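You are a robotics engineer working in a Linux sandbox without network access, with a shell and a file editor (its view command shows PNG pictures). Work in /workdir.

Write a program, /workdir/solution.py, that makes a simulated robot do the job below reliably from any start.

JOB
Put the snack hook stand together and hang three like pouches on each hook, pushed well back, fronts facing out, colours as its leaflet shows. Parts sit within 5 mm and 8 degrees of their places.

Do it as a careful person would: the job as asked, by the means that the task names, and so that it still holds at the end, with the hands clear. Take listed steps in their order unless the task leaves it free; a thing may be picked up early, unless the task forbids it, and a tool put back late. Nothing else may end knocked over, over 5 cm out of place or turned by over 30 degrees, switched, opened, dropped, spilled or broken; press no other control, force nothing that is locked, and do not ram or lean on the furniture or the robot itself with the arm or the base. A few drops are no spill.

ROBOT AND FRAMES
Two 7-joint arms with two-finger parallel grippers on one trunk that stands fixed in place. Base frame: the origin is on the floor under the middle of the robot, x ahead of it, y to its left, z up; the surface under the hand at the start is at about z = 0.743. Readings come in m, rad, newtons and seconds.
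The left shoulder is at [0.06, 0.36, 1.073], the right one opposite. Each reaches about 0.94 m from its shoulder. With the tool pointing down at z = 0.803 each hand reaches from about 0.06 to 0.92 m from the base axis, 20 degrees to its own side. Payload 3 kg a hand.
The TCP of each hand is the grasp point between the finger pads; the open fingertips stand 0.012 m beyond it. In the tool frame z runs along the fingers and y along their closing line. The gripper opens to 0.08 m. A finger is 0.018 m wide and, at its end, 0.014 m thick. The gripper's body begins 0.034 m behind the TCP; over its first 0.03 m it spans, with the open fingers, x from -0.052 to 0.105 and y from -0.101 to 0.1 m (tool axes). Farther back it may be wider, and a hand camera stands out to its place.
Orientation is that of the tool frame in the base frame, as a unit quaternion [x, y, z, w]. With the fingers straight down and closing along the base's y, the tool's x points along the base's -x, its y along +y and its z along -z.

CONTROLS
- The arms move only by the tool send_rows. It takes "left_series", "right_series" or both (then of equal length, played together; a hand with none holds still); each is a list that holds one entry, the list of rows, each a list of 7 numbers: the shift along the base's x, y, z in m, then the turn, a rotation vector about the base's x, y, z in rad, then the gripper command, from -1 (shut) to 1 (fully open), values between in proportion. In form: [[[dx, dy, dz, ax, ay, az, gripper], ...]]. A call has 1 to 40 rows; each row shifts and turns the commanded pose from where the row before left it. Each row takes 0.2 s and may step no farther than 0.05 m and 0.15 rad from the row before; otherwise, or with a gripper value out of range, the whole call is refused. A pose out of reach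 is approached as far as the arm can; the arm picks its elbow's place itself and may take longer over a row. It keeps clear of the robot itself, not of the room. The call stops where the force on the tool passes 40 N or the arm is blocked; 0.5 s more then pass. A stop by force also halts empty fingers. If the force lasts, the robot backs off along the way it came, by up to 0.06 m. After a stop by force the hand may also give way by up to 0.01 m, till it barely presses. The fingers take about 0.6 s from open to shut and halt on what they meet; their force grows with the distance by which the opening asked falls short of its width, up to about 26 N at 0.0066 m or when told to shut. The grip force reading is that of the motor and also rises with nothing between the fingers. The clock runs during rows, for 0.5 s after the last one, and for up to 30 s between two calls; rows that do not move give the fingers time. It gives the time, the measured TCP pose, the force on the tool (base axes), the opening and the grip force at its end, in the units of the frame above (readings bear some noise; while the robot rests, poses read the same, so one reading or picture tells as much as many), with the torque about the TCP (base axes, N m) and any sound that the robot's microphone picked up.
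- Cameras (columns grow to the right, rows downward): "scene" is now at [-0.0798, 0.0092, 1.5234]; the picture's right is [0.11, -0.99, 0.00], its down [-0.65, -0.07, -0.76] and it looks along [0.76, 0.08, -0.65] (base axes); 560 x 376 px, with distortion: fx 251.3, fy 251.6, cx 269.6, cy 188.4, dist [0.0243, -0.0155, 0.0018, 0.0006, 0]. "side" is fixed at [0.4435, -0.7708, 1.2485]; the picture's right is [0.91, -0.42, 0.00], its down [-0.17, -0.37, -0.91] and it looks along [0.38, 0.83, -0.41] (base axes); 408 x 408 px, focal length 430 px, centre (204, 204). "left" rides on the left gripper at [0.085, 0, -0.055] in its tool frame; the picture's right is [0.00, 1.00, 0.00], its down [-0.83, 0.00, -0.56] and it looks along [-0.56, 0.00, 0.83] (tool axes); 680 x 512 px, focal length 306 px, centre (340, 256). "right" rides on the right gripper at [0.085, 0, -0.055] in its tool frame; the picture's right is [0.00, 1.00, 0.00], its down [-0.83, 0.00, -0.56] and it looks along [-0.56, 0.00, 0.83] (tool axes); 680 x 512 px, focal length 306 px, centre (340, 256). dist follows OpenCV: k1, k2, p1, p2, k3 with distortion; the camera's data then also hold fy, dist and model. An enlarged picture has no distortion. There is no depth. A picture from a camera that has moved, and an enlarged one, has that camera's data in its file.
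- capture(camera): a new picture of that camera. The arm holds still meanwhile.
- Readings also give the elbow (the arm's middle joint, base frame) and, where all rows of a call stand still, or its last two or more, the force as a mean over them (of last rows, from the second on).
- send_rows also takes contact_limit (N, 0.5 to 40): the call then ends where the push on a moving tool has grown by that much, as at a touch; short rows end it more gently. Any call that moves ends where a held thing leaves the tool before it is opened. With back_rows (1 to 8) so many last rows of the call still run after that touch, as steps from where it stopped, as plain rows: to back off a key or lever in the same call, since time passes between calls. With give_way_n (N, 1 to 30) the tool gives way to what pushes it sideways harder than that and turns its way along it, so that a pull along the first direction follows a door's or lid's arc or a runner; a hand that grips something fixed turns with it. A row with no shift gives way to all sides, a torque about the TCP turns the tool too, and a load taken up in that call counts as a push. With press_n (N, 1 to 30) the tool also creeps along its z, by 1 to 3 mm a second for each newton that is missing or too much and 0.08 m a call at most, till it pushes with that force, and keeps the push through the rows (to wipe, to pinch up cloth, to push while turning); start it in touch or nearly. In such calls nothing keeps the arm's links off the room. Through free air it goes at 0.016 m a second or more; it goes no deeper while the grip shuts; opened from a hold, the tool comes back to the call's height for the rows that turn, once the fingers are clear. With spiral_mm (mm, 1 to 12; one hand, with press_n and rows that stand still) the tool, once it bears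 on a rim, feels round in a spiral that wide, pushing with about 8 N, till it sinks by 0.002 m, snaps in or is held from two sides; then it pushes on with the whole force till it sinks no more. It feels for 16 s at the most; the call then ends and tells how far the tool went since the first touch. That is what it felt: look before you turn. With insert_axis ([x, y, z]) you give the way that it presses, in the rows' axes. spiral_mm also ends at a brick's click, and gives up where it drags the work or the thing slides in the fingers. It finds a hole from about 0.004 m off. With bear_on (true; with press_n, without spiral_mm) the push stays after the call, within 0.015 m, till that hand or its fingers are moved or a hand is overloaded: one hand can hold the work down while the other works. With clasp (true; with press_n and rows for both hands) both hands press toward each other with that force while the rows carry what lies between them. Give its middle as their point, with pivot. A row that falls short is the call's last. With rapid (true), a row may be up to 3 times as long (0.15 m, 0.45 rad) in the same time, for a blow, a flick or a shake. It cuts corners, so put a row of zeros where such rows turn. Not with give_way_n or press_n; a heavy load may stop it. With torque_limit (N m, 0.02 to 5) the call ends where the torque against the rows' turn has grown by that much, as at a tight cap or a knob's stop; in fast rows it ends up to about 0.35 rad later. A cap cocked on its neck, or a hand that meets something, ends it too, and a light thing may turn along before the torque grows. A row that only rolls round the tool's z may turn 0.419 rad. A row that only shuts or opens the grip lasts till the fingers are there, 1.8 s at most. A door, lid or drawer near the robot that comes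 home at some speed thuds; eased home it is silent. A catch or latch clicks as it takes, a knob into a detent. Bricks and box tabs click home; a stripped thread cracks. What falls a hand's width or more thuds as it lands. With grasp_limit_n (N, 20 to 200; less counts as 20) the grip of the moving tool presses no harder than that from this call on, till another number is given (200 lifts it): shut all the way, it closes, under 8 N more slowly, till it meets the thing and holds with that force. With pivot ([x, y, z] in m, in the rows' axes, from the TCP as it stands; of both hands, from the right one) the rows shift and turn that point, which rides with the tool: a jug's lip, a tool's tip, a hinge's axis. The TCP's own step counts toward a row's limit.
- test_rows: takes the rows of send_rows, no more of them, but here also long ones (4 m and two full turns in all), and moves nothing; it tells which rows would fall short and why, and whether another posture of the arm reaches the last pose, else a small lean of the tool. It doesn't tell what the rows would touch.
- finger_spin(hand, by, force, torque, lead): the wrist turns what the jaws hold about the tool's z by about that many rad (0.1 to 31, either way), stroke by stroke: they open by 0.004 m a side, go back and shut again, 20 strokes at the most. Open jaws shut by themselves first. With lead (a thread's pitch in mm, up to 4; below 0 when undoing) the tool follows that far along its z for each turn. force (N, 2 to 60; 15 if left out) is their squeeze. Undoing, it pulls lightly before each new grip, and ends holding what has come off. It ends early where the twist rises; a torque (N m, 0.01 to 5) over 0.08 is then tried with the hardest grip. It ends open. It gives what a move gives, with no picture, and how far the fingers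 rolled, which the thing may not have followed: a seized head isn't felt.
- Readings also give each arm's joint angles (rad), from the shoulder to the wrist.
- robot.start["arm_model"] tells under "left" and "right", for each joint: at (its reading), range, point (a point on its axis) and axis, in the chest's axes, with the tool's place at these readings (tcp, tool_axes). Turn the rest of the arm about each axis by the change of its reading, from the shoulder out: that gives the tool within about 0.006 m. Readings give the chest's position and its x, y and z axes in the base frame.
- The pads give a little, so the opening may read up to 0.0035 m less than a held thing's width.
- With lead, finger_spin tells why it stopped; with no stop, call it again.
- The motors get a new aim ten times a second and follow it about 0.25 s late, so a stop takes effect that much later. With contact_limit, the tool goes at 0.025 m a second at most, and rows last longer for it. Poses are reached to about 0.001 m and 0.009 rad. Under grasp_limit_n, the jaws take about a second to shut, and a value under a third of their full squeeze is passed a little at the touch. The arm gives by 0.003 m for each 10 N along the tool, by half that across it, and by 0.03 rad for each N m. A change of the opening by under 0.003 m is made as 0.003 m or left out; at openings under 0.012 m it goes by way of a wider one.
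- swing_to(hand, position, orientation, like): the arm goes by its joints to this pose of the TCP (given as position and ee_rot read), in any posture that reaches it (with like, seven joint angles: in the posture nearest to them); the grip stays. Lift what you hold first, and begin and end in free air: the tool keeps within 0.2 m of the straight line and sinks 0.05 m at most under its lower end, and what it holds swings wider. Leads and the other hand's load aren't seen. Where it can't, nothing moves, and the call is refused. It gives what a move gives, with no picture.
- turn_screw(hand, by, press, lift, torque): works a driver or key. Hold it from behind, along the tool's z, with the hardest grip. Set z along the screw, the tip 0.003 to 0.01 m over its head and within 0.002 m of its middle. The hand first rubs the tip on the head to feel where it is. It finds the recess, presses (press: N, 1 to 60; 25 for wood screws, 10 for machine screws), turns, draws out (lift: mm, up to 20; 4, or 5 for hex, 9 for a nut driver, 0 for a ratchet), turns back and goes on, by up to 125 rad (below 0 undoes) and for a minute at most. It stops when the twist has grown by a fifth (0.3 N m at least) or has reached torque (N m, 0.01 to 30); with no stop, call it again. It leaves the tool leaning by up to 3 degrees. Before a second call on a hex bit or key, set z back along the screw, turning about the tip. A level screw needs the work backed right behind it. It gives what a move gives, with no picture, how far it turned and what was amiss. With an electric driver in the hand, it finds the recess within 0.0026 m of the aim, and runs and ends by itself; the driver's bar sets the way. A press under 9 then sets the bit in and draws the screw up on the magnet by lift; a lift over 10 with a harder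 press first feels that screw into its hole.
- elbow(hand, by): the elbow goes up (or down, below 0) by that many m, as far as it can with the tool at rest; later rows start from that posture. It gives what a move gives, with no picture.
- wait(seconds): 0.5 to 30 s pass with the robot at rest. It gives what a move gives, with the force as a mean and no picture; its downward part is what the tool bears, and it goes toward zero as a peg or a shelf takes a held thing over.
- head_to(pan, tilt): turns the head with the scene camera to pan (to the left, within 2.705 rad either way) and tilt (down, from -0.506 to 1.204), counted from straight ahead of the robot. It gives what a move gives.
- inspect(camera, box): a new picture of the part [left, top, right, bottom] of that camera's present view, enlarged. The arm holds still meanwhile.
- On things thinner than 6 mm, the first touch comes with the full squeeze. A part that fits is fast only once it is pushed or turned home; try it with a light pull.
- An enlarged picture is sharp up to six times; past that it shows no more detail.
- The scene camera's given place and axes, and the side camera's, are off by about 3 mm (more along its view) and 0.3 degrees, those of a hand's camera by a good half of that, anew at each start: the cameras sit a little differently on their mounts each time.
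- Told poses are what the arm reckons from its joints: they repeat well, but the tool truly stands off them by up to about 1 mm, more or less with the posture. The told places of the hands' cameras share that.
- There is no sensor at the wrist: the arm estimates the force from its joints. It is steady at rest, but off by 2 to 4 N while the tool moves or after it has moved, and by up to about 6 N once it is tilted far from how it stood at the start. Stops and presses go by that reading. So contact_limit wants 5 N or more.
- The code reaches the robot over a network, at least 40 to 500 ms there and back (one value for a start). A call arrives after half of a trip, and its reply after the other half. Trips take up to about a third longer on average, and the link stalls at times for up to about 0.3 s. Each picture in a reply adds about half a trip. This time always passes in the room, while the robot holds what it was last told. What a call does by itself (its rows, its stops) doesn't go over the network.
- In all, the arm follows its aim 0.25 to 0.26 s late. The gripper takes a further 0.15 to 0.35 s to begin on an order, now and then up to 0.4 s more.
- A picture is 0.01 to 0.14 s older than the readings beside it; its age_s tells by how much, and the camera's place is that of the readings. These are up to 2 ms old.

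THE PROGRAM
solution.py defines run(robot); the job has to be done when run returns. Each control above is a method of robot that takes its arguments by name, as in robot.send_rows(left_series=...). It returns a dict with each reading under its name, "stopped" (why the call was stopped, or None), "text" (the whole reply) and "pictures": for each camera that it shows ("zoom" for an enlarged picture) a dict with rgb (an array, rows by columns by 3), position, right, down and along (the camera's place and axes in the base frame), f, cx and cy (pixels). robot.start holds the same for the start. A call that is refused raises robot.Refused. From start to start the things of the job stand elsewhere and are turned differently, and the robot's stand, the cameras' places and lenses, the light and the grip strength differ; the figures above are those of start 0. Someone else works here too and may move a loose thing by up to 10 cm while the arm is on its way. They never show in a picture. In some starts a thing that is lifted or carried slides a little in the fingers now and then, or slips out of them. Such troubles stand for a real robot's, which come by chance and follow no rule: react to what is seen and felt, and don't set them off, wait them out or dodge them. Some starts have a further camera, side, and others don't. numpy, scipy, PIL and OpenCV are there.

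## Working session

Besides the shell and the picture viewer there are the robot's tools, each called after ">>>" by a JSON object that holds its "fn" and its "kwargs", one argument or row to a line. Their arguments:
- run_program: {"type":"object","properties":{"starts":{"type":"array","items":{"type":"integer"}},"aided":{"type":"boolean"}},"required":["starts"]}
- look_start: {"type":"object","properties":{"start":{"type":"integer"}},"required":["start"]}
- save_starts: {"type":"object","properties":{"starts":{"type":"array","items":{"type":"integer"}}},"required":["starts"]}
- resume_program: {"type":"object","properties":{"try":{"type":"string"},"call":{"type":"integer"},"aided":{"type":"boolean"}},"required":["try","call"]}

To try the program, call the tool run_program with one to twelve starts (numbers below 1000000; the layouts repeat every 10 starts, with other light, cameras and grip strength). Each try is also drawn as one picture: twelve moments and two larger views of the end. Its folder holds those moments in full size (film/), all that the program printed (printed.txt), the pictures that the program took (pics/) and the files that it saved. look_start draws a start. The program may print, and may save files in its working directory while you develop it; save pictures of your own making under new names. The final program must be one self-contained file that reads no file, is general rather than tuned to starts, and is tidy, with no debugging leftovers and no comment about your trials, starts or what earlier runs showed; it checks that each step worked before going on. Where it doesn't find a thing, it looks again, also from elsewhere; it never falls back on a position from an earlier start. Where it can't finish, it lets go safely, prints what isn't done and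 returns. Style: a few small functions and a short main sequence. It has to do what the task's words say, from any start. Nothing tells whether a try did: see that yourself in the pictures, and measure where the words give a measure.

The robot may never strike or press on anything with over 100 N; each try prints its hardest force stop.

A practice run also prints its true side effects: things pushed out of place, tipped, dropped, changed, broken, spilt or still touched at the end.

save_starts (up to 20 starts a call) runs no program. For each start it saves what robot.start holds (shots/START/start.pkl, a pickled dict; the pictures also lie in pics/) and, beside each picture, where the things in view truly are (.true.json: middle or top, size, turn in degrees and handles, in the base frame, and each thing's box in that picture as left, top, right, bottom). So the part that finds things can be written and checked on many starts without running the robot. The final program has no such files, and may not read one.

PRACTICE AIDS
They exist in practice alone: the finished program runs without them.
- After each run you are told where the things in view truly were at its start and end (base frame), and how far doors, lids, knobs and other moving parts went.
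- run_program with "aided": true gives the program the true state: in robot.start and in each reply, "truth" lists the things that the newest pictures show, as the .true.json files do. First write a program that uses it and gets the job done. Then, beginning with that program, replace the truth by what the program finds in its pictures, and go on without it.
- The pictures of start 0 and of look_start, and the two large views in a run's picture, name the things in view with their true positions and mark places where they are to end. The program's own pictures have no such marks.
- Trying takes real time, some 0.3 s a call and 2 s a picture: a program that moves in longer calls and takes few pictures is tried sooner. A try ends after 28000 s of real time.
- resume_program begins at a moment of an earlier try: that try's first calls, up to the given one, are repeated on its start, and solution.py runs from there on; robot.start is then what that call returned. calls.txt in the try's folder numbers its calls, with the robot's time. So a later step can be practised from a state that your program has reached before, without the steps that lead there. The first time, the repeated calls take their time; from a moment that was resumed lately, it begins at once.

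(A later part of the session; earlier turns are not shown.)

```bash
cd /workdir && cat build.py dev/hook.py dev/tools.py show.py t1.py ed.py
```

```text
# build.py final | dev [drop=pouch:1,hook:.5] [salt=n] [until=name|count] [resume=run:call] [extra=file]
import sys,glob,pickle,base64,ast
src=''.join(open(f).read() for f in sorted(glob.glob('/workdir/src/*.py')))
if sys.argv[1]!='final':
    src+=open('/workdir/dev/hook.py').read(); o=dict(a.split('=') for a in sys.argv[2:])
    if 'drop' in o: src+="CFG['drop'] = %r\n"%{k:float(v) for k,v in (x.split(':') for x in o['drop'].split(','))}
    if 'salt' in o: src+="CFG['salt'] = %s\n"%o['salt']
    if 'until' in o: src+="CFG['until'] = %r\n"%(int(o['until']) if o['until'].isdigit() else o['until'])
    if 'resume' in o:
        run,n=o['resume'].split(':'); f=open(glob.glob(f'/workdir/runs/{run}/states.pkl')[0],'rb')
        while (st:=pickle.load(f))['n']!=int(n): pass
        print('resume',st['step'],st['tag']); src+="CFG['resume'] = pickle.loads(base64.b64decode(%r))\n"%base64.b64encode(pickle.dumps(st))
    if 'extra' in o: src+=open(o['extra']).read()
ast.parse(src); open('/workdir/solution.py','w').write(src); print(src.count('\n'),'lines')


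# ================= development wrapper (not part of the final program)
import pickle, traceback, sys, time, base64, zlib
np.set_printoptions(precision=1, suppress=True, linewidth=200)
CFG = dict(drop={}, salt=0, resume=None, until=None)
_S = dict(n=0, t=0, pic=0, job=None, plan={})
def _six(T): return np.r_[spot(T), Rotation.from_matrix(T[:3, :3]).as_euler('ZYX', degrees=True)]
_ROWS = {'upright': 55, 'bar': 45, 'hook': 45, 'pouch': 42}
class _Robot:
    def __init__(s, r): s.r = r; s.start = r.start; s.Refused = r.Refused
    def raw(s, name, kw):
        r = getattr(s.r, name)(**kw); _S['n'] += 1; _S['t'] = r.get('t', _S['t']); return r
    def inject(s, h, kw):
        hand = getattr(_S['job'], h); rows = kw[h + '_series'][0]
        if not hand.load or not np.abs(np.array(rows)[:, :3]).sum(): return
        kind = hand.load.shape.name.split()[-1]; key = id(hand.load)
        if key not in _S['plan']: _S['plan'][key] = int(_S['rng'].integers(2, _ROWS[kind])) if _S['rng'].random() < CFG['drop'].get(kind, 0) else 10 ** 6
        k = _S['plan'][key]; _S['plan'][key] -= len(rows)
        if k >= len(rows): return
        _S['plan'][key] = 10 ** 6; g = min(hand.width + 12, 80) / 40 - 1
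        new = rows[:k] + [[*r[:6], g] for r in rows[k:k + 6]]
        s.raw('send_rows', {**kw, h + '_series': [new[:40]]})
        s.raw('send_rows', {h + '_series': [[[0] * 6 + [g]] * 4]})
        r = s.raw('wait', dict(seconds=0.5)); r['stopped'] = 'INJECTED: the held thing left the tool'; return r
    def __getattr__(s, name):
        def call(**kw):
            h = 'left' if 'left_series' in kw else 'right'
            r = (name == 'send_rows' and s.inject(h, kw)) or s.raw(name, kw)
            for p in (r.get('pictures') or {}).values():
                p['truth'] = r.get('truth') or []; p['n'] = _S['n']
            if name == 'test_rows' and 'short' in r['text']: print('  #%d test %s' % (_S['n'], r['text'][:260]))
            if name == 'send_rows':
                rows = kw[h + '_series'][0]
                who = [f.name for f in traceback.extract_stack()[:-2] if f.name not in ('main', 'run', '<module>', '_run', 'move', 'follow')][-3:]
                print('  #%d %.0fs %s %s n%d p%s F%s w%.1f J%s' % (_S['n'], _S['t'], h[0].upper(), '/'.join(who), len(rows), 1000 * np.array(r[h + '_position']), np.array(r[h + '_force']), 1000 * r[h + '_grip_width'], np.array(r[h + '_joint angles'])),
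                      ('STOP ' + ('touch' if 'changed by as much' in r['stopped'] else '!!' + r['stopped'])) if r['stopped'] else '', '!!REACH ' + r['text'].split('as far as the arm can:')[1].split('\n')[0][:150] if 'out of reach' in r['text'] else '')
            if name == 'swing_to': print('  #%d untwist' % _S['n'], kw['hand'])
            return r
        return call
_vi = View.__init__
def _vinit(self, picture, shift=0.0, white=1.0, screens=()):
    _vi(self, picture, shift, white, screens)
    self.truth, self.n, self.white = picture.get('truth', []), picture.get('n', 0), white
    self.meta = {k: v for k, v in picture.items() if k not in ('rgb', 'truth')}; self.shift = shift
View.__init__ = _vinit
_NAMES = {'base': 'base', 'upright': 'upright', 'cross': 'cross', 'hook': 'display', 'green': 'pea snack', 'red': 'haw', 'yellow': 'peanut', "hook's": 'display'}
_MID = {'base': (0, 0, 19), 'upright': (0, 0, 100), 'cross': (0, 0, 16), 'display': (-50, 0, 8)}
def _key(shape): return _NAMES.get(shape.name.split()[0]) if shape.name != 'hook rest' else None
def _truths(shape, views):
    out = {}; key = _key(shape)
    for v in views:
        for t in v.truth:
            if key and key in t['name']:
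                c = 1000 * np.array(t['centre']); y = t['yaw'] + 90
                if key == 'upright': y = (y + 45) % 90 - 45
                if key == 'cross': y = (y + 90) % 180 - 90
                T = at(*c, y, pitch=-t['tilt'] * (key == 'display' and t['tilt'] < 15)) @ at(*-np.array(_MID.get(key, (0, 0, -43))))
                out[tuple(np.round(c / 8))] = (T, t['tilt'], c)
    return list(out.values())
def _err(shape, pose, views):
    T = _truths(shape, views)
    if not T: return ''
    m = carry(pose, _MID.get(_key(shape), (0, 0, -43))); t, tilt, c = min(T, key=lambda t: norm(t[2] - m))
    if tilt > 15 or tilt_of(pose) > 15: return 'errc%s tilt %d/%d yaw %d/%d' % (m - c, tilt_of(pose), tilt, yaw_of(pose), yaw_of(t)) + ' !!OFF' * bool(norm(m - c) > 5 or (abs(tilt - tilt_of(pose)) > 10 and shape is not UPRIGHT))
    mid = at(z=100) if shape.name == 'upright' else at(-100) if 'tip' in shape.name else np.eye(4)
    e = _six(inv(t @ mid) @ pose @ mid)
    if shape.name in ('upright', 'cross bar'): e[3] = (e[3] + 45) % 90 - 45
    return 'err%s tilt %d' % (e, tilt) + ' !!OFF' * bool(norm(e[:3]) > 4.5 or abs(e[3:]).max() > 5)
def _dump(kind, shape, views, **kw):
    _S['pic'] += 1
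    pk = lambda s: (s.name, s.tint, s.boxes, s.hole)
    pickle.dump(dict(kind=kind, shape=pk(shape), who=[f.name for f in traceback.extract_stack()[:-2] if f.name != 'refit'][-3:], truths=_truths(shape, views), table=_S['job'].table,
                     views=[dict(meta=v.meta, shift=v.eye - 1000 * np.array(v.meta['position']), white=v.white, n=v.n, truth=v.truth, screens=[(pk(s.shape), s.pose) for s in v.screens]) for v in views], **kw), _S['log'])
    _S['log'].flush()
_fit, _ranked = fit, ranked
def fit(shape, guess, views, doubt):
    pose, score = _fit(shape, guess, views, doubt)
    if _S.get('in'): return pose, score
    _dump('fit', shape, views, guess=guess, doubt=doubt, pose=pose, score=score)
    print('FIT %d %s %s %.2f' % (_S['pic'], [f.name for f in traceback.extract_stack()[:-1] if f.name not in ('refit', 'look')][-1], shape.name, score), 'at', _six(pose), 'd', _six(inv(guess) @ pose), _err(shape, pose, views))
    return pose, score
def ranked(shape, guesses, views, doubt):
    _S['in'] = 1; t0 = time.time(); guesses = list(guesses)
    try: found = _ranked(shape, guesses, views, doubt)
    finally: _S['in'] = 0
    _dump('ranked', shape, views, guesses=guesses, doubt=doubt, found=found)
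    print('RANK %d' % _S['pic'], traceback.extract_stack()[-2].name, shape.name, '%.0fs' % (time.time() - t0), ' '.join('%.2f' % s for _, s in found[:5]), *(('at', _six(found[0][0]), _err(shape, found[0][0], views)) if found else ()))
    return found
_plan = Bench.plan_shift
def _plan_shift(self, thing):
    t0 = time.time(); _save('plan', thing); hand, pose, grip, place = r = _plan(self, thing)
    print('Plan #%d %.0fs %s %s w%.0f from %s tilt %d tool %d -> %s yaw %d tilt %d tool %d' % (_S['n'], time.time() - t0, thing.shape.name, hand.side, grip.width, thing.middle().round() - (0, 0, round(self.table)), tilt_of(pose), 180 - tilt_of(pose @ grip.pose), carry(place, thing.shape.pivot)[:2].round(), yaw_of(place), tilt_of(place), 180 - tilt_of(place @ grip.pose)))
    return r
Bench.plan_shift = _plan_shift
_SHAPES = [BASE, CARTON, HOLDER, REST, BAR, UPRIGHT, HOOK, *POUCHES.values()]
def _save(tag, thing=None):
    j = _S['job']; ix = lambda t: j.things.index(t) if t else None
    st = dict(n=_S['n'], tag=tag, thing=ix(thing), step=_S.get('step'), table=j.table, colours=j.colours, base=j.base.pose,
              things=[(_SHAPES.index(t.shape), {k: v for k, v in vars(t).items() if k != 'shape'}) for t in j.things],
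              hands=[dict(opening=h.opening, offset=h.offset, white=h.white, grasp=h.grasp, lens_pose=h.lens_pose, lens=h.lens and h.lens.meta, load=ix(h.load), pose=h.pose, width=h.width) for h in j.hands])
    pickle.dump(st, _S['states']); _S['states'].flush()
def _load(j, st):
    j.table, j.colours, j.base.pose = st['table'], st['colours'], st['base']
    for i, d in st['things']:
        t = j.base if i == 0 else Thing(_SHAPES[i], at()); vars(t).update(d); j.things.append(t)
    for h, d in zip(j.hands, st['hands']):
        vars(h).update(d); h.load = None if d['load'] is None else j.things[d['load']]
        h.lens = d['lens'] and View({**d['lens'], 'rgb': np.zeros((512, 680, 3))})
    _S['n'] = st['n']
_regroup = Job.regroup
def _rg(self): _save('regroup'); print('Regroup #%d' % _S['n']); _regroup(self)
Job.regroup = _rg
def _run(robot, job):
    steps = list(job.steps()); bad = []
    if CFG['resume']:
        st = CFG['resume']; steps = steps[[n for n, _ in steps].index(st['step']):]
        if st['tag'] == 'regroup': job.regroup()
    for k, (name, step) in enumerate(steps):
        _S['step'] = name; _save('step'); print('== %s #%d %.0fs' % (name, _S['n'], _S['t']))
        if not attempt(robot, job, name, step):
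            bad.append(name); print('Failed', name)
            if 'pouch' not in name: break
            attempt(robot, job, 'clear', job.clear_hands)
        if CFG['until'] in (name, k + 1): break
    attempt(robot, job, 'clear', job.clear_hands)
    print('Not done:' if bad else 'Done.', bad)
def run(robot):
    _S['log'] = open('fits.pkl', 'wb'); _S['states'] = open('states.pkl', 'wb')
    _S['rng'] = np.random.default_rng([CFG['salt'], zlib.crc32(robot.start['pictures']['scene']['rgb'].tobytes()) if 'scene' in (robot.start.get('pictures') or {}) else 0])
    robot = _Robot(robot); job = _S['job'] = Job(robot)
    if CFG['resume']: _load(job, CFG['resume'])
    try: _run(robot, job)
    except Exception: print('!!CRASH', traceback.format_exc())
    for i in range(42): print(' ' * 80)
import sys,json,pickle,glob,time
exec(''.join(open(f).read() for f in sorted(glob.glob('/workdir/src/*.py'))))
np.set_printoptions(precision=2,suppress=True,linewidth=170)
def loadpic(f):
    p=json.load(open(f+'.json')); p['rgb']=cv2.imread(f+'.png')[:,:,::-1].copy(); return p
def toolpose(d,h):
    T=np.eye(4); T[:3,:3]=Rotation.from_quat(d[h+'_ee_rot']).as_matrix(); T[:3,3]=1000*np.array(d[h+'_position']); return T
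def six(T): return np.r_[spot(T),Rotation.from_matrix(T[:3,:3]).as_euler('ZYX',degrees=True)]
def draw(view,items,scale=1,crop=None):
    im=np.clip(view.rgb*160,0,255).astype(np.uint8)[:,:,::-1].copy()
    im=cv2.resize(im,None,fx=scale,fy=scale,interpolation=cv2.INTER_CUBIC); U=[]
    for shape,pose,col in items:
        p=shape.outline(0.01,1500,carry(inv(pose),view.eye))[0]; P=carry(pose,p); P=P[view.shows(P)]
        u=view.pixels(P)*scale; U.append(u)
        for x,y in u.astype(int): im[y,x]=col
    if crop:
        U=np.vstack(U)
        if len(U):
            c=(U.min(0)+U.max(0))/2; r=max((U.max(0)-U.min(0))/crop)*1.15/2*np.array(crop)
            a=np.maximum(c-r,0).astype(int); b=(c+r).astype(int); im=im[a[1]:b[1]+1,a[0]:b[0]+1]
        k=min(crop[0]/im.shape[1],crop[1]/im.shape[0]); im=cv2.resize(im,None,fx=k,fy=k,interpolation=cv2.INTER_AREA)
        o=np.zeros((crop[1],crop[0],3),np.uint8); o[:im.shape[0],:im.shape[1]]=im[:crop[1],:crop[0]]; im=o
    return im
def sheet(ims,cols,out='/workdir/v/a.png'):
    ims=list(ims); ims+=[ims[0]*0]*(-len(ims)%cols)
    cv2.imwrite(out,np.vstack([np.hstack(ims[i:i+cols]) for i in range(0,len(ims),cols)]))
def records(run):
    run=glob.glob(f'/workdir/runs/{run}')[0]; f=open(glob.glob(run+'/**/fits.pkl',recursive=True)[0],'rb'); out=[]
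    while True:
        try: r=pickle.load(f); r['run']=run; r['id']=len(out)+1; out.append(r)
        except EOFError: return out
_IDX={};_NS={}
_key=lambda m:(*np.round(m['position'],4),round(m['f'],1),round(m['cx'],1),m.get('age_s'))
def mkview(run,v):
    if run not in _IDX:
        _IDX[run]={}; _NS[run]={}
        for g in sorted(glob.glob(run+'/pics/*.json'),key=lambda g:int(g.split('/')[-1].split('_')[0])):
            if 'true' not in g: _IDX[run].setdefault(_key(json.load(open(g))),[]).append(g[:-5]+'.png')
        for r in records(run.split('/')[-1]):
            for w in r['views']: _NS[run].setdefault(_key(w['meta']),set()).add(w['n'])
    k=_key(v['meta']); f=_IDX[run][k][sorted(_NS[run][k]).index(v['n'])]
    p=dict(v['meta']); p['rgb']=cv2.imread(f)[:,:,::-1].copy()
    w=View(p,v['shift'],v['white'],[Thing(Shape(*s),q) for s,q in v['screens']]); w.truth=v['truth']; return w
def views_of(r): return [mkview(r['run'],v) for v in r['views']]
def shape_of(r):
    n=r['shape'][0]
    for s in [x for x in globals().values() if isinstance(x,Shape)]+list((POUCHES if r['shape'][2][0][5]>30 else HEADERS).values()):
        if s.name==n: return s
    return Shape(*r['shape'])

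def states(run):
    f=open(glob.glob(f'/workdir/runs/{run}/states.pkl')[0],'rb'); out=[]
    while True:
        try: out.append(pickle.load(f))
        except EOFError: return out
class FakeRobot:
    start={s+k:v for s in('left','right') for k,v in(('_position',[.52,.5 if s=='left' else -.5,1.1]),('_ee_rot',[0,1,0,0]),('_grip_width',.08))}
    Refused=KeyError
    def test_rows(s,**k): return {'text':''}
SHAPES=[BASE, CARTON, HOLDER, REST, BAR, UPRIGHT, HOOK, *POUCHES.values()]
def job_of(st):
    j=Job(FakeRobot()); j.table,j.colours,j.base.pose=st['table'],st['colours'],st['base']
    for i,d in st['things']:
        t=j.base if i==0 else Thing(SHAPES[i],at()); vars(t).update(d); j.things.append(t)
    for h,d in zip(j.hands,st['hands']): vars(h).update(d); h.load=None if d['load'] is None else j.things[d['load']]
    return j
def names(pat): return sorted(p.split('/')[-1] for p in glob.glob('/workdir/runs/'+pat))
exec(open('/workdir/dev/tools.py').read())
# show.py cols run:id,id run:id ...
ims=[]
for a in sys.argv[2:]:
    run,ids=a.split(':'); R=records(run)
    for i in ids.split(','):
        full=i.endswith('f'); r=R[int(i.rstrip('f'))-1]; sh=Shape(*r['shape'])
        items=[(sh,r['pose'],(0,255,0))] if r['kind']=='fit' else [(sh,p,(0,255,0) if s>0.3 else (255,0,255)) for p,s in r['found']]
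        for v in views_of(r): ims.append(cv2.resize(draw(v,items,1),(480,360),interpolation=cv2.INTER_AREA) if full else draw(v,items,1,(480,360)))
sheet(ims,int(sys.argv[1]))
# offline check of grips/plans on the ten layouts, from the truth
exec(open('/workdir/dev/tools.py').read())
def layout(s):
    T={}
    for f in glob.glob(f'shots/{s}/pics/*.true.json'):
        d=json.load(open(f))
        for t in (d if isinstance(d,list) else d.get('things',d)): T[(t['name'],tuple(t['centre']))]=t
    P=lambda k,off:[at(*1000*np.array(t['centre']),t['yaw']+90)@at(*off) for (n,c),t in T.items() if k in n]
    j=Job(FakeRobot()); j.base.pose=P('base',(0,0,-19))[0]; j.table=j.base.pose[2,3]
    mean=lambda L:level(np.mean(L,0))
    po=[Thing(POUCHES[c],p) for c,k in(('green','pea snack'),('red','haw'),('yellow','peanut')) for p in P(k,(0,0,43))]
    H=mean(P('upright',(0,0,-112))); R=mean(P('display',(50,0,-33)))
    j.things=[j.base,Thing(CARTON,mean([t.pose for t in po])),*po,Thing(BAR,P('cross',(0,0,-16))[0]),Thing(HOLDER,H),*[Thing(UPRIGHT,H@at(0,y,12)) for y in(-30,30)],Thing(REST,R),*[Thing(HOOK,R@at(0,y,27,pitch=-2)) for y in(50,0,-50)]]
    b=j.base.pose; d=next(d for d in range(0,400,5) if j.workable(at(x=-d)@b)); b=b@at(yaw=np.clip((b[1,3]-60)/10-yaw_of(b),-d/12,d/12)); d=next(d for d in range(0,400,5) if j.workable(at(x=-d)@b))
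    j.base.pose=at(x=-d)@b; return j
if __name__=='__main__' and sys.argv[0]=='t1.py':
  for s in range(10):
    j=layout(s); t0=time.time(); u=j.stock(UPRIGHT); bar,=j.stock(BAR)
    ix=lambda t:next((i for i,g in enumerate(t.shape.usual) if g is j.usual_grip(t,t.pose)),'X')
    print(s,six(j.base.pose)[[0,1,3]].round(),'upr',ix(u[0]),end=' '); u[0].pose=j.base.pose@at(50,-135,8); print(ix(u[1]),'bar',ix(bar),end=' ')
    if ix(bar)=='X':
        try: h,p,g,pl=j.plan_shift(bar); print(h.side,g.width,round(180-tilt_of(p@g.pose)),spot(g.pose).round(),six(pl)[:4].round(),'%.0fs'%(time.time()-t0),end=' ')
        except Trouble as e: print(e)
    u[1].pose=j.base.pose@at(50,135,8); bar.pose=j.base.pose@BAR_PLACE
    print('hooks',[ix(t) for t in j.stock(HOOK)],'pouches',*[ix(t) for t in j.things if t.shape.hole])
def sub(f,a,b,n=1):
    import glob
    p=glob.glob('/workdir/src/%s*.py'%f)[0] if len(f)==1 else '/workdir/'+f
    s=open(p).read(); assert s.count(a)>=1 and (n==0 or s.count(a)==n),(f,a[:60],s.count(a)); open(p,'w').write(s.replace(a,b))
```

```bash
cd /workdir && ls runs/029_start41 | head; for s in 34 41 43; do echo == $s; grep -B4 -A1 'left the tool' runs/029_start$s/printed.txt | cut -c1-170; done; grep -v '^ *$' runs/029_start41/printed.txt | tail -5 | cut -c1-300
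```

```text
calls.txt
film
film.png
fits.pkl
pics
printed.txt
solution.py
states.pkl
== 34
  #131 194s L shift/feel/trim n1 p[845.8 476.5 803.8] F[-0.7  0.9  0.1] w56.9 J[-0.2  1.2  0.1  0.8 -0.1  1.1 -3.1]  
  #132 196s L make_ready/shift/feel n9 p[846.6 476.8 787.2] F[-1.5  1.3  3.6] w56.9 J[-0.2  1.3  0.1  0.8 -0.1  1.1 -3.1]  
  #133 198s L shift/take/grip n3 p[846.4 476.7 787.2] F[-1.9  1.1  3.5] w34.7 J[-0.2  1.2  0.1  0.8 -0.1  1.1 -3.1]  
  #134 199s L make_ready/shift/rise n4 p[845.9 477.2 820.1] F[-0.4  0.1 -2. ] w34.7 J[-0.2  1.2  0.1  0.9 -0.1  1.1 -3.1]  
  #135 200s L shift/put_down/travel n2 p[845.9 477.4 869.5] F[-0.2  0.   0.3] w24.6 J[-0.2  1.1  0.1  0.9 -0.1  1.2 -3.1] STOP !!stopped in row 2 (left hand): the held th
Trouble with bringing the cross bar within reach: the cross bar slipped out of the fingers
--
  #280 426s L fetch/pick/trim n1 p[727.8 413.6 799.4] F[-0.6 -1.3 -1. ] w30.4 J[ 0.2  0.8 -0.4  1.7  0.8  0.9 -2.1]  
  #281 428s L pick/take/grip n3 p[727.7 413.7 799.4] F[-0.6 -1.2 -1. ] w11.3 J[ 0.2  0.8 -0.4  1.7  0.8  0.9 -2.1]  
  #282 430s L fetch/pick/rise n5 p[727.9 413.2 838.5] F[-0.5 -0.2 -2. ] w11.3 J[ 0.2  0.7 -0.4  1.7  0.8  0.9 -2.1]  
  #283 432s L mount/seat/travel n7 p[ 728.4  413.7 1034.7] F[ 0.4  0.3 -0.8] w11.3 J[ 0.3  0.5 -0.5  1.6  0.6  1.2 -1.9]  
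  #284 432s L mount/seat/travel n10 p[ 729.8  398.  1034.9] F[ 0.  -0.6 -1.6] w0.0 J[ 0.3  0.5 -0.5  1.6  0.6  1.2 -1.9] STOP !!stopped in row 1 (left hand): the held thi
Trouble with hook 2: the hook slipped out of the fingers
--
  #399 605s R fetch/pick/trim n4 p[ 661.8 -273.6  860.7] F[ 0.4 -1.2  1.1] w28.1 J[ 0.1  0.5 -0.1  2.   0.5  0.7 -1.9]  
  #400 606s R fetch/pick/trim n1 p[ 661.5 -273.   861.1] F[ 0.5 -1.2  0.3] w28.1 J[ 0.1  0.5 -0.1  2.   0.5  0.7 -1.9]  
  #401 607s R fetch/pick/trim n1 p[ 661.4 -272.7  861.1] F[ 0.5 -0.7  0.6] w28.1 J[ 0.2  0.5 -0.1  2.   0.5  0.7 -1.9]  
  #402 608s R pick/take/grip n3 p[ 661.4 -272.7  861.4] F[ 0.2 -0.5  1.2] w2.0 J[ 0.2  0.5 -0.1  2.   0.5  0.7 -1.9]  
  #403 610s R fetch/pick/rise n5 p[ 661.2 -272.6  901. ] F[-0.2 -3.  -0.3] w0.0 J[ 0.2  0.4 -0.1  2.   0.5  0.8 -1.9] STOP !!stopped in row 5 (right hand): the held thing
Trouble with pouch 1 on hook 2: the red pouch slipped out of the fingers
== 41
  #348 621s R fetch/pick/trim n4 p[ 756.3 -237.8  851. ] F[-0.9 -0.1  2.2] w28.1 J[-0.1  0.7  0.2  1.6  0.2  0.7 -1.4]  
  #349 622s R fetch/pick/trim n1 p[ 754.9 -239.3  851.6] F[-1.9  1.3  1.5] w28.1 J[-0.1  0.7  0.2  1.6  0.2  0.7 -1.4]  
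  #350 623s R fetch/pick/trim n1 p[ 755.4 -239.   851.9] F[-2.6  0.2  1.8] w28.1 J[-0.1  0.7  0.2  1.6  0.2  0.7 -1.4]  
  #351 625s R pick/take/grip n3 p[ 755.5 -239.3  852. ] F[-2.6  0.1  2.1] w2.0 J[-0.1  0.7  0.2  1.6  0.2  0.7 -1.4]  
  #352 627s R fetch/pick/rise n5 p[ 755.  -238.8  889.8] F[-2.4 -0.3  0.6] w0.0 J[-0.1  0.7  0.2  1.7  0.2  0.8 -1.4] STOP !!stopped in row 5 (right hand): the held thing
Trouble with pouch 1 on hook 3: the yellow pouch slipped out of the fingers
--
  #571 991s R fetch/pick/trim n1 p[ 848.8 -330.3  881.9] F[-1.8 -0.1  1.3] w28.1 J[-0.   1.   0.   1.   0.3  1.1 -1.6]  
  #572 992s R fetch/pick/trim n4 p[ 848.6 -329.6  851.5] F[-1.2 -0.3  2.5] w28.1 J[-0.   1.   0.   1.   0.3  1.  -1.6]  
  #573 994s R pick/take/grip n3 p[ 848.6 -329.3  851.8] F[-1.6  0.1  1.8] w2.0 J[-0.   1.   0.   1.   0.3  1.  -1.6]  
  #574 996s R fetch/pick/rise n5 p[ 849.  -329.6  891.6] F[-2.3  0.  -1.3] w2.0 J[-0.   1.   0.   1.   0.3  1.1 -1.6]  
  #575 998s R hang_pouch/thread/travel n3 p[ 848.5 -329.8  979.5] F[-2.6  0.5  1.8] w0.0 J[-0.   0.9  0.   1.   0.3  1.2 -1.5] STOP !!stopped in row 3 (right hand): the h
Trouble with pouch 3 on hook 2: the red pouch slipped out of the fingers
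== 43
  #246 406s L fetch/pick/trim n1 p[639.6 386.2 792. ] F[ 0.4 -0.6 -1.4] w30.2 J[ 0.2  0.6 -0.3  2.1  0.9  0.6 -2.1]  
  #247 408s L pick/take/grip n3 p[639.5 386.  791.9] F[-0.1 -0.9 -0.9] w11.0 J[ 0.2  0.6 -0.3  2.1  0.9  0.6 -2.1]  
  #248 409s L fetch/pick/rise n5 p[639.2 385.5 831.5] F[ 1.1  0.  -2.5] w11.0 J[ 0.2  0.5 -0.3  2.1  0.9  0.7 -2. ]  
  #249 411s L mount/seat/travel n7 p[ 639.8  385.7 1026.6] F[ 0.3  0.3 -1.7] w11.0 J[ 0.3  0.1 -0.5  2.1  0.5  1.  -1.7]  
  #250 414s L mount/seat/travel n10 p[ 736.1  203.9 1028.3] F[ 0.8  1.2 -1.2] w0.0 J[ 0.5  0.4 -0.4  1.6  0.6  1.  -1.5] STOP !!stopped in row 8 (left hand): the held thi
Trouble with hook 2: the hook slipped out of the fingers
FIT 135 last_look green pouch 0.33 at [722.6 119.8 920.5  -6.8  -0.5  -1.2] d [ 0.8  2.3 -1.1 -4.5 -0.5 -1.2] err[ 0.5  2.8 -1.5 -4.8 -0.5 -1.2] tilt 2
FIT 136 last_look red pouch 0.36 at [737.8  37.8 924.5  -0.6   0.3   1.3] d [19.3  1.   2.9  1.7  0.3  1.3] err[-1.2 -0.3 -0.5  1.4  0.3  1.3] tilt 1
FIT 137 last_look yellow pouch 0.43 at [725.8 -39.1 927.1   2.6  -4.4  -1.3] d [10.5  3.7  5.5  4.9 -4.4 -1.3] err[-11.3   3.5   2.1   4.6  -4.4  -1.3] tilt 1 !!OFF
  #670 1205s L attempt/clear_hands/stand_aside n11 p[ 519.5  520.8 1099.9] F[-1.1 -0.1  0.9] w25.2 J[-0.6 -0.2  0.3  2.2  0.1  1.1 -0.4]  
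Not done: ['pouch 3 on hook 2', 'pouch 3 on hook 3']
```

```bash
cd /workdir && python show.py 4 029_start41:112f,113,120 029_start43:64f,65f,66f,68f,70f
```

```text
(no output)
```

View /workdir/v/a.png

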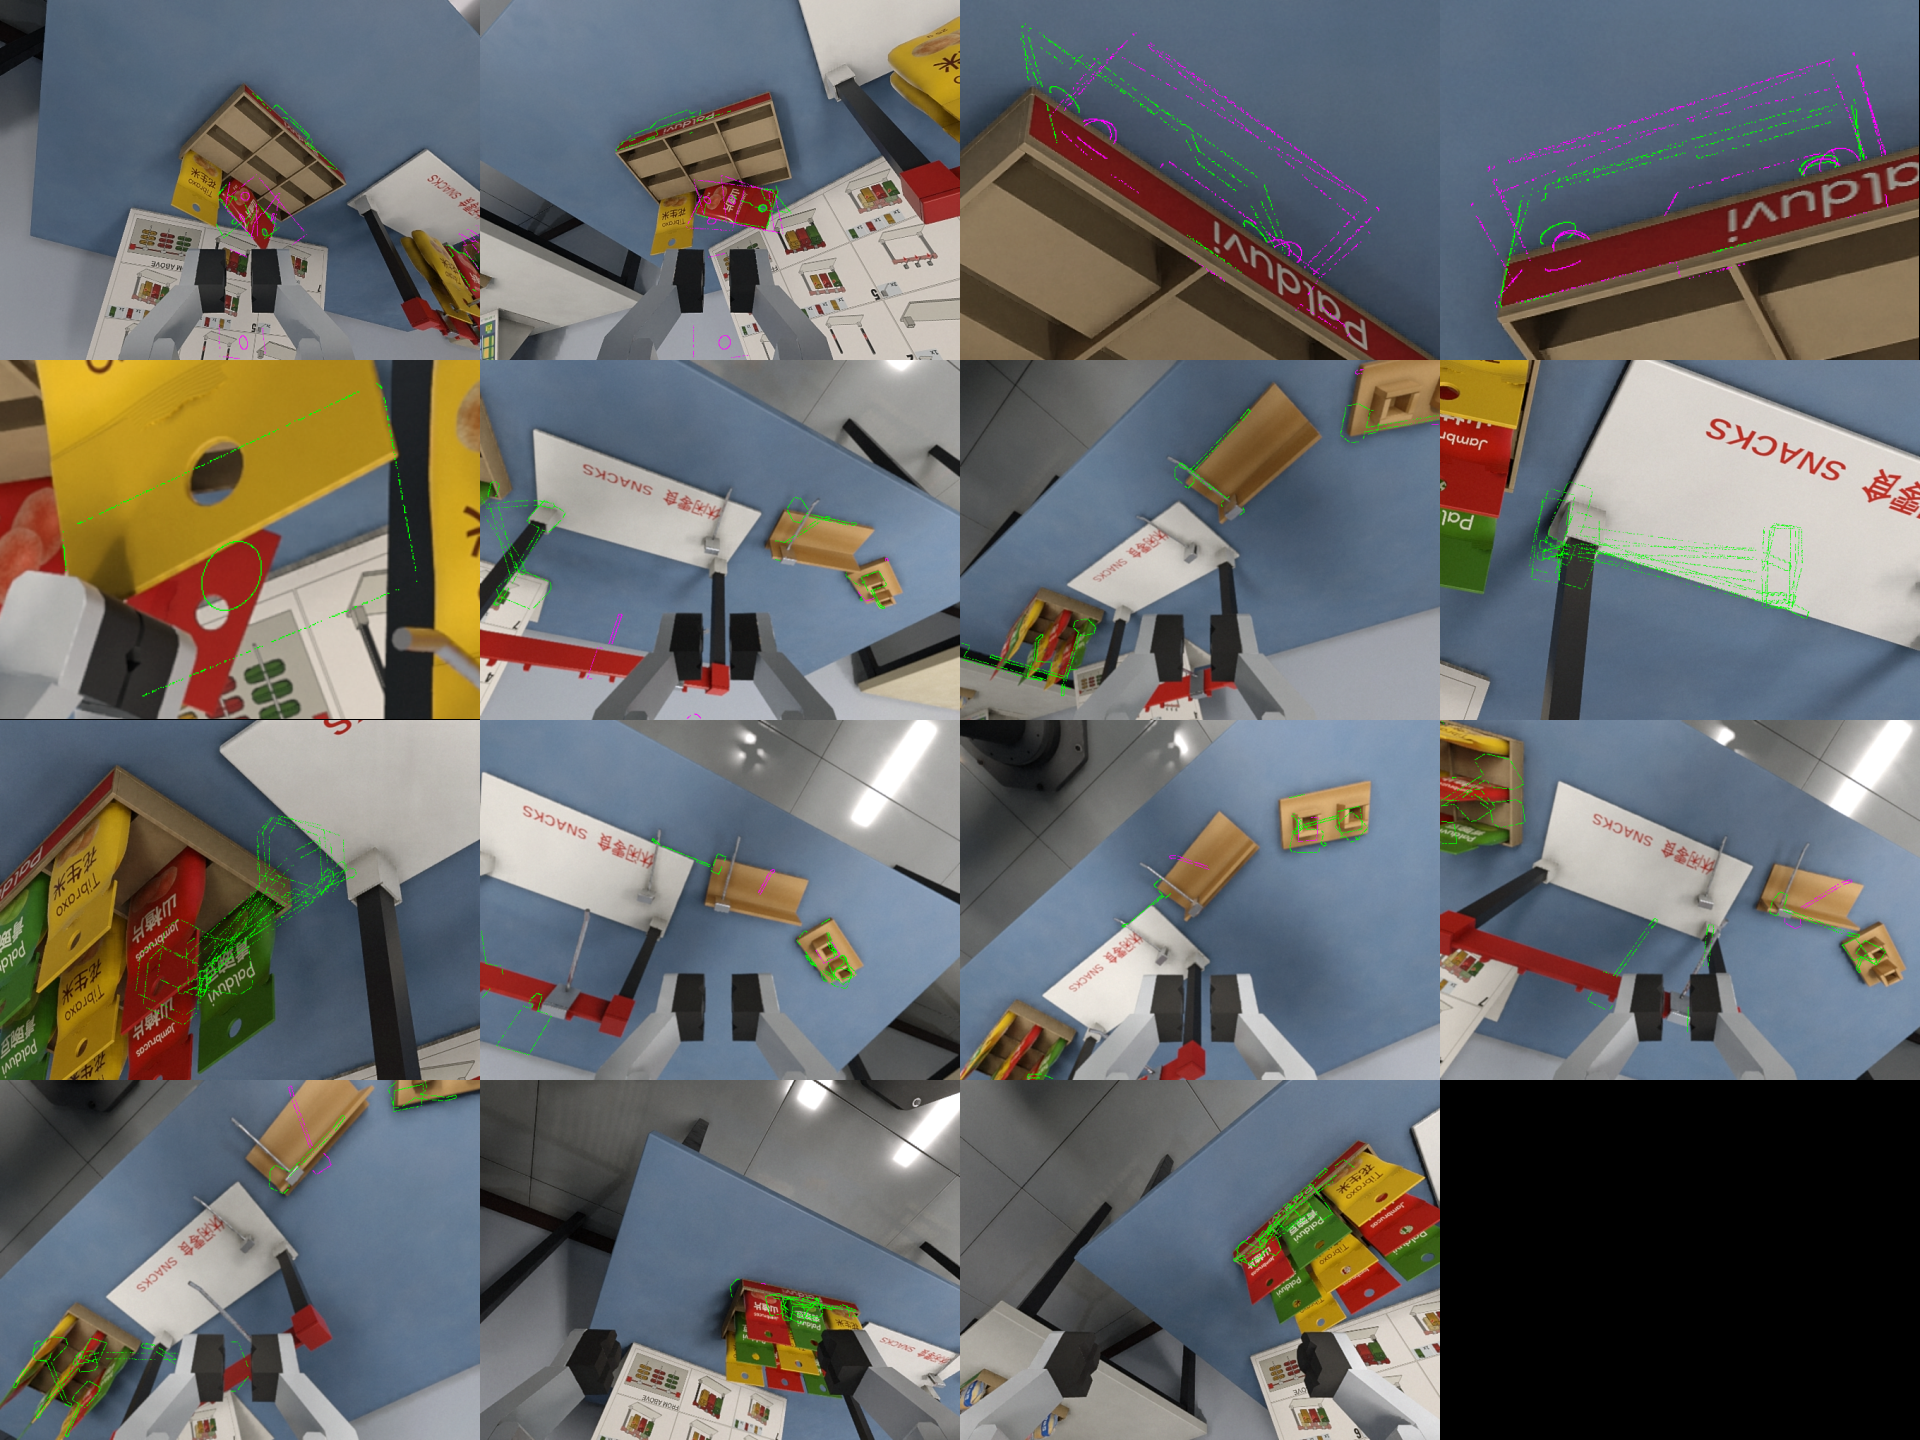

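```bash
cd /workdir && for r in runs/0[12]*; do n=$(grep -c 'left the tool' $r/printed.txt); t=$(tail -1 $r/calls.txt | cut -c1-40); echo "$(basename $r) slips $n | $t"; done | awk '{printf "%s %s [%s %s]; ", $1,$3,$5,$6}'; echo; head -3 runs/029_start41/calls.txt | cut -c1-200; for s in 34 41 48; do echo == $s; grep -E 'FIT.* thread .*pouch' runs/029_start$s/printed.txt | sed -E 's/ at \[[^]]*\]//; s/err.*tilt/tilt/; s/  */ /g' | cut -c1-100; done
```

```text
010_start4 0 [140 221.0]; 011_start4 0 [263 408.4]; 012_start4 0 [271 420.5]; 013_start1 0 [76 104.3]; 013_start3 0 [76 100.9]; 013_start9 0 [76 114.5]; 014_start0 0 [509 799.0]; 014_start8 0 [560 945.4]; 015_start21 0 [602 785.8]; 015_start22 0 [559 727.1]; 016_start23 0 [93 118.3]; 016_start24 0 [201 311.4]; 016_start25 0 [51 87.7]; 016_start26 0 [633 875.2]; 017_start21 1 [352 465.5]; 018_start27 0 [173 260.2]; 018_start29 0 [38 68.3]; 018_start31 0 [219 314.3]; 018_start33 0 [222 406.8]; 018_start34 0 [207 302.5]; 018_start35 0 [173 312.2]; 019_start27 0 [233 337.6]; 019_start29 1 [453 685.0]; 019_start31 0 [274 398.0]; 019_start33 0 [299 526.4]; 019_start34 1 [620 828.8]; 019_start35 0 [580 975.6]; 020_start37 0 [551 842.7]; 021_start40 0 [584 779.5]; 021_start41 0 [597 979.1]; 021_start42 0 [554 904.5]; 021_start43 0 [171 258.7]; 021_start44 4 [145 220.1]; 021_start45 0 [589 854.7]; 021_start46 0 [598 822.3]; 021_start47 1 [510 714.9]; 021_start48 0 [618 985.2]; 021_start49 0 [536 721.9]; 022_start41 0 [327 556.6]; 023_start47 0 [268 378.4]; 024_start29 0 [437 652.6]; 025_start47 1 [274 384.0]; 026_start41 0 [745 1504.5]; 026_start43 0 [542 886.4]; 027_start43 0 [499 817.9]; 028_start44 0 [8 15.6]; 029_start34 3 [740 1058.9]; 029_start41 2 [670 1205.2]; 029_start43 1 [302 568.2]; 029_start48 0 [664 1027.7];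 
1 1.3 s send_rows
2 1.7 s capture
3 3.5 s send_rows
== 34
FIT 87 thread green pouch 0.61 d [ 0. 3.8 -1.1 -0. 0. -0.3] tilt 0
FIT 97 thread red pouch 0.52 d [ 0. -0.4 1.2 0. 0. -0.6] tilt 0
FIT 102 thread yellow pouch 0.59 d [-0. 3.2 -0.2 -0. 0. -0.6] tilt 0
FIT 107 thread green pouch 0.59 d [ 0. 1.7 -1.2 0. 0. -0.9] tilt 0
FIT 112 thread red pouch 0.61 d [-0. 4.4 -1.2 -0. 0. -0.8] tilt 0
FIT 117 thread yellow pouch 0.63 d [-0. 5.1 -1.1 -0. 0. -0.4] tilt 0
FIT 122 thread green pouch 0.61 d [ 0. 1. -0.7 0. 0. -0.8] tilt 0
FIT 127 thread red pouch 0.62 d [ 0. 0.8 -1.2 -0. 0. -1.1] tilt 0
FIT 132 thread yellow pouch 0.60 d [ 0. 3.6 1.3 0. 0. -0.1] tilt 0
== 41
FIT 71 thread green pouch 0.59 d [ 0. 1.1 -0.4 0. 0. -0.5] tilt 0
FIT 76 thread red pouch 0.47 d [ 0. 0.8 0.1 0. 0. -0.4] tilt 0
FIT 86 thread yellow pouch 0.59 d [0. 0.8 2.8 0. 0. 0.1] tilt 1
FIT 91 thread green pouch 0.61 d [ 0. 0.5 0.1 0. 0. -1.5] tilt 0
FIT 96 thread red pouch 0.52 d [ 0. 0.4 -0.2 0. 0. -1.4] tilt 1
FIT 101 thread yellow pouch 0.59 d [ 0. 1.7 0.4 -0. 0. -0.3] tilt 0
FIT 106 thread green pouch 0.62 d [ 0. 2.2 0.3 0. 0. -0.7] tilt 0
FIT 120 thread yellow pouch 0.15 d [ 0. 7.4 -5. 0. 0. -10.8] tilt 15 !!OFF
FIT 124 thread yellow pouch 0.16 d [ -0. 7. -4. 0. 0. -10.8] tilt 15 !!OFF
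FIT 128 thread yellow pouch 0.16 d [ 0. 7. -4. 0. 0. -11.1] tilt 15 !!OFF
FIT 132 thread yellow pouch 0.15 d [ 0. 7.2 -4.2 0. 0. -10.6] tilt 15 !!OFF
== 48
FIT 93 thread green pouch 0.59 d [ 0. 1.9 -0.7 -0. 0. -0.5] tilt 0
FIT 98 thread red pouch 0.53 d [-0. 1.5 -0.1 -0. 0. -1. ] tilt 0
FIT 103 thread yellow pouch 0.59 d [ 0. 3.3 -1.2 -0. 0. -0.8] tilt 0
FIT 108 thread green pouch 0.57 d [ 0. 2.1 0.4 0. 0. -1. ] tilt 0
FIT 113 thread red pouch 0.54 d [ 0. 1.2 0.2 -0. 0. -1.1] tilt 0
FIT 118 thread yellow pouch 0.61 d [-0. 2.2 0.6 -0. 0. -0.4] tilt 0
FIT 123 thread green pouch 0.60 d [ 0. 4.5 0.2 0. 0. -0.9] tilt 0
FIT 128 thread red pouch 0.55 d [-0. 1.3 -0.3 -0. 0. -1.5] tilt 0
FIT 133 thread yellow pouch 0.62 d [ 0. 1. -1. -0. 0. -1.] tilt 0
```

```bash
cd /workdir && sed -n '/== pouch 3 on hook 3/,/FIT 120/p' runs/029_start41/printed.txt | sed -E 's/  */ /g; s/J\[.*//' | cut -c1-170; grep -A8 'Failed pouch 3 on hook 3' runs/029_start41/printed.txt | sed -E 's/  */ /g; s/J\[[^]]*\]//' | cut -c1-170; grep -n "hold(" old/src_021/*.py | cut -c1-170 | head -20; for r in 017_start21 019_start29 019_start34 021_start44 021_start47 025_start47; do echo $r; grep -B2 'left the tool' runs/$r/printed.txt | sed -E 's/  */ /g; s/J\[[^]]*\]//; s/F\[[^]]*\]//' | cut -c1-130 | head -12; done
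```

```text
== pouch 3 on hook 3 #598 1053s
 #599 1056s L hang_pouch/fetch/travel n11 p[ 493.2 69.2 1044.1] F[-1.2 1.3 -0.4] w25.2 
 #600 1058s R fetch/pick/grip n3 p[ 519.1 -520.2 1101. ] F[-2.5 -0.2 0.6] w28.1 
 #601 1061s R fetch/pick/travel n11 p[ 799.2 -386.3 1025.2] F[-2. -1.1 1.6] w28.1 
 #602 1062s R fetch/pick/travel n3 p[ 798. -386.4 933.1] F[-2. 0.1 1. ] w28.1 
FIT 118 pick yellow pouch 0.55 at [ 837.2 -383.9 844.1 -12. 0. 0. ] d [ 0.3 -5.4 -0.4 8.9 0. 0. ] err[ 0.6 -1.8 0.1 -1. 0. 0. ] tilt 0
 #604 1065s R fetch/pick/trim n5 p[ 832.9 -405.5 880.4] F[-2.7 0.3 1. ] w28.1 
 #605 1066s R fetch/pick/trim n1 p[ 832.7 -403.9 881.3] F[-2.5 -0.1 0.3] w28.1 
 #606 1067s R fetch/pick/trim n1 p[ 832.5 -406.1 881.8] F[-3. 0.5 0.7] w28.1 
 #607 1069s R fetch/pick/trim n4 p[ 832.4 -404.5 852. ] F[-2. -0.8 1.8] w28.1 
 #608 1070s R fetch/pick/trim n1 p[ 832.7 -405.2 850.8] F[-2.5 0.3 1.3] w28.1 
 #609 1071s R fetch/pick/trim n1 p[ 832.9 -404.9 851.6] F[-1.7 -1.1 0.8] w28.1 
 #610 1073s R pick/take/grip n3 p[ 832.9 -404.8 851.6] F[-1.9 -1.3 1.3] w2.0 
 #611 1075s R fetch/pick/rise n5 p[ 832.7 -404.8 892.1] F[-1.6 -0.2 0. ] w2.6 
 #612 1078s R hang_pouch/thread/travel n11 p[ 626.1 -196.6 977.4] F[-1.1 -1.2 0.5] w1.4 
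 #613 1080s R attempt/hang_pouch/thread n5 p[629.1 -78.7 937.1] F[-1.9 -1.5 0.6] w1.4 
FIT 119 thread hook's tip 0.91 at [774.1 -45. 931.4 -1.9 -5.9 -0. ] d [-1.1 -0. 0. 0.4 -0.9 -0. ] err[ 0.4 -0.4 0.1 0.1 1.1 -0. ] tilt 7
FIT 120 thread yellow pouch 0.15 at [630.3 -49.7 924.8 -2.2 -0.1 -10.7] d [ 0. 7.4 -5. 0. 0. -10.8] err[ 0.7 15.3 17.8 -0.2 -0.1 -10.7] tilt 15 !!OFF
Failed pouch 3 on hook 3
 #650 1160s R clear_hands/put_down/travel n2 p[600.6 -71.4 883.6] F[-1.4 -0.3 1.1] w1.4  
 #651 1161s R put_down/feel/trim n2 p[603.6 -74. 874.6] F[-3.9 -5.3 29.7] w1.4  
 #652 1162s R put_down/feel/trim n2 p[605.2 -74.2 873.1] F[-2.6 0. 2.9] w1.4  STOP !!stopped in row 2 (right hand): the force on the tool passed its limit at 42 N (the re
Trouble with clear: stopped in row 2 (right hand): the force on the tool passed its limit at 42 N (the readings are from after the stop); the commanded pose is now the me
Regroup #652
 #653 1165s L survey/overlook/travel n9 p[ 573.8 330.4 1100. ] F[-0.4 -0.5 -0.4] w25.2  
 #654 1167s R survey/overlook/travel n6 p[ 605.6 -74.9 1024.6] F[-0.7 -0.6 -0.5] w1.4  
 #655 1171s R survey/overlook/travel n14 p[ 572.6 -229.9 1099.3] F[-2. 0.5 0.8] w1.4  
old/src_021/c_hand.py:7:def hold(x=0.0, y=0.0, z=0.0, lean=0.0, tip=0.0, spin=0.0):
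old/src_021/c_hand.py:145:    return at(*point, yaw=heading) @ hold(lean=lean) @ at(0.562 * distance - 85, 0, 55 - 0.827 * distance)
old/src_021/d_job.py:5:UPRIGHT_HOLD = hold(z=188, lean=15)
old/src_021/d_job.py:6:BAR_HOLD = hold(z=22, spin=-90)
old/src_021/d_job.py:7:HOOK_HOLD = hold(z=23, tip=-17, spin=-90)
old/src_021/d_job.py:8:POUCH_HOLD = hold(z=5.5, tip=12, spin=90) @ at(z=-12)
old/src_021/d_job.py:67:        touch = self.base @ hold(-35, 30, 8 + 12)
old/src_021/d_job.py:97:                push = hold(89, 0, z, lean=lean, spin=180)
old/src_021/d_job.py:101:        push = hand.first_in_reach(self.base @ hold(27, 135 * hand.sign, 34, lean=lean, spin=-90) for lean in range(11))
old/src_021/d_job.py:166:        goal = hand.first_in_reach((bar @ hold(z=41, lean=lean, spin=180) for lean in range(10, 46)), 3)
017_start21
 #3 462s R _run_code/rise/move n5 p[ 759.1 -220.2 904.4]  w1.8 
 #4 463s R _run_code/rise/move n3 p[ 758.7 -220.6 998.6]  w1.8 
 #5 464s R _run_module_as_main/_run_code/move n1 p[ 729.5 -214. 1004.6]  w0.0 STOP !!stopped in row 1 (right hand): the held thing
019_start29
 #432 646s R hang_pouch/pick_pouch/move n5 p[ 770.5 -416.7 974.5]  w1.6 
 #433 649s R _run_code/hang_pouch/move n12 p[ 568.8 -225.3 972.4]  w1.6 
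 #434 652s R _run_code/hang_pouch/move n12 p[550.3 -39.7 948.1]  w0.0 STOP !!stopped in row 9 (right hand): the held thing left th
019_start34
 #131 181s L fetch_bar/rise/move n1 p[848.1 476.9 788.6]  w51.9 
 #132 183s L fetch_bar/take/grip n3 p[848.1 476.8 788.7]  w34.7 
 #133 184s L fetch_bar/rise/move n7 p[848.4 477.4 851.4]  w0.0 STOP !!stopped in row 7 (left hand): the held thing left the tool; 
021_start44
 #142 215s L _run_code/fetch_bar/move n13 p[719.7 186.6 838.9]  w34.5 
 #143 217s L _run_code/fetch_bar/move n7 p[565.6 167.9 838.9]  w34.5 
 #144 219s L _run_code/fetch_bar/move n4 p[572.2 119.5 790. ]  w24.5 STOP !!stopped in row 4 (left hand): the held thing left the 
Trouble with fetching the cross bar: stopped in row 4 (left hand): the held thing left the tool; the commanded pose is now the mea
 #145 220s L travel/travel/move n6 p[571.9 119.5 798.6]  w0.0 STOP !!stopped in row 1 (left hand): the held thing left the tool; t
--
 File "solution.py", line 316, in send
 raise Trouble(stopped)
<run_path>.Trouble: stopped in row 4 (left hand): the held thing left the tool; the commanded pose is now the measured one
021_start47
 #270 381s R hang_pouch/trim/move n1 p[573. 29.1 949.8]  w1.9 
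 #271 382s R hang_pouch/trim/move n1 p[572.8 29.2 949.8]  w1.9 
 #272 383s R _run_code/hang_pouch/move n4 p[584. 33.7 949.3]  w0.0 STOP !!stopped in row 4 (right hand): the held thing left the t
025_start47
 #9 381s R _run_module_as_main/_run_code/move n8 p[ 571.6 -380. 938.9]  w2.2 
Off 381.4 [-1.4 2.9 -1. ] 1
 #11 384s R _run_module_as_main/_run_code/move n8 p[ 602. -200.4 961.9]  w0.0 STOP !!stopped in row 8 (right hand): the held thing
```

```bash
cd /workdir && for s in 34 43; do grep -B12 'does not sit right' runs/029_start$s/printed.txt | sed -E 's/  */ /g; s/J\[[^]]*\]//;s/ at \[[^]]*\]//' | cut -c1-170; done; python show.py 4 029_start43:42 029_start34:$(grep -B1 'does not sit right' runs/029_start34/printed.txt | head -1 | cut -d' ' -f2)
```

```text
FIT 42 register base 0.84 d [-0.7 -0.4 -0.1 -0. 0. 0. ] err[-1.2 -0.1 0.2 -0.2 0. 0. ] tilt 0
FIT 43 register base 0.12 d [-0.6 -0.2 -0.4 -0.1 0. 0. ] err[-1.1 0.1 -0.1 -0.2 0. 0. ] tilt 0
FIT 44 seat upright 0.99 d [ 3.3 -0.3 0.5 0. -0.4 -0.2] err[-0.6 0.1 0.9 -0.1 -0.2 -0.1] tilt 0
 #197 310s L mount/seat/trim n1 p[745.7 273.1 994.3] F[-0.4 0.5 -1.9] w16.0  
 #198 311s L mount/seat/trim n1 p[745.9 272.9 995.2] F[-0.9 0.6 -2.9] w16.0  
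 #199 312s L mount/seat/trim n1 p[745.9 273.1 994.9] F[-0.7 -0.5 -3.9] w16.0  
 #200 316s L mount_upright/mount/seat n19 p[746.1 273.4 945. ] F[ 0.2 -0.5 -0.6] w16.0  STOP touch 
 #201 318s L seat/release/grip n3 p[746.1 273.5 945. ] F[ 0.1 -0.5 -0.7] w30.0  
 #202 320s L seat/release/rise n5 p[745.3 273.5 994.4] F[-0.9 0.6 -2.1] w30.0  
FIT 45 register base 0.85 d [-1.2 -0.4 0.4 0. 0. 0. ] err[-1.7 -0.1 0.7 -0.1 0. 0. ] tilt 0
FIT 46 register base 0.12 d [-0.8 -0.3 -0.3 -0.1 0. 0. ] err[-1.3 -0. 0. -0.2 0. 0. ] tilt 0
FIT 47 seat upright 0.74 d [10.3 0.2 3.7 0.1 -4. -0.1] err[ 1.9 0.5 3.8 -0.1 -4. -0.1] tilt 0
Trouble with the left upright: the upright does not sit right
FIT 37 register base 0.84 d [-2.3 -1.4 -0.1 0.1 0. 0. ] err[-3.2 -0.5 0.2 0.2 0. 0. ] tilt 0
FIT 38 register base 0.11 d [-1.5 4.7 0.9 -0.2 0. 0. ] err[-2.5 5.6 1.2 -0.1 0. 0. ] tilt 0 !!OFF
FIT 39 seat upright 0.98 d [ 5.6 0.3 -0.4 0. -0.3 -0.1] err[ 0.1 0.1 -0. 0.4 -0.1 0.2] tilt 0
 #165 282s L mount/seat/trim n1 p[747.7 270.6 988.6] F[-0.6 0. -0.1] w16.0  
 #166 282s L mount/seat/trim n1 p[747.9 270.5 988.6] F[-0.6 0. -0.6] w16.0  
 #167 283s L mount/seat/trim n1 p[748.7 269.7 989.6] F[-1.1 0.4 -1.8] w16.0  
 #168 288s L mount_upright/mount/seat n19 p[748.6 270.1 938. ] F[-0.4 -0.3 0.9] w16.0  STOP touch 
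 #169 290s L seat/release/grip n3 p[748.6 270.2 938. ] F[-0.7 -0.4 0.5] w30.0  
 #170 291s L seat/release/rise n5 p[748.1 269.9 987.7] F[-0.9 -0.6 -0.8] w30.0  
FIT 40 register base 0.82 d [-2. -1.7 -0.1 0.1 0. 0. ] err[-2.9 -0.9 0.2 0.2 0. 0. ] tilt 0
FIT 41 register base 0.11 d [-1.4 4.6 0.9 -0.2 0. 0. ] err[-2.4 5.5 1.2 -0. 0. 0. ] tilt 0 !!OFF
FIT 42 seat upright 0.69 d [ 9.9 0.1 3.8 -0.1 -4. 0. ] err[ 2.4 0.6 3.9 0. -4. 0. ] tilt 0 !!OFF
Trouble with the left upright: the upright does not sit right
```

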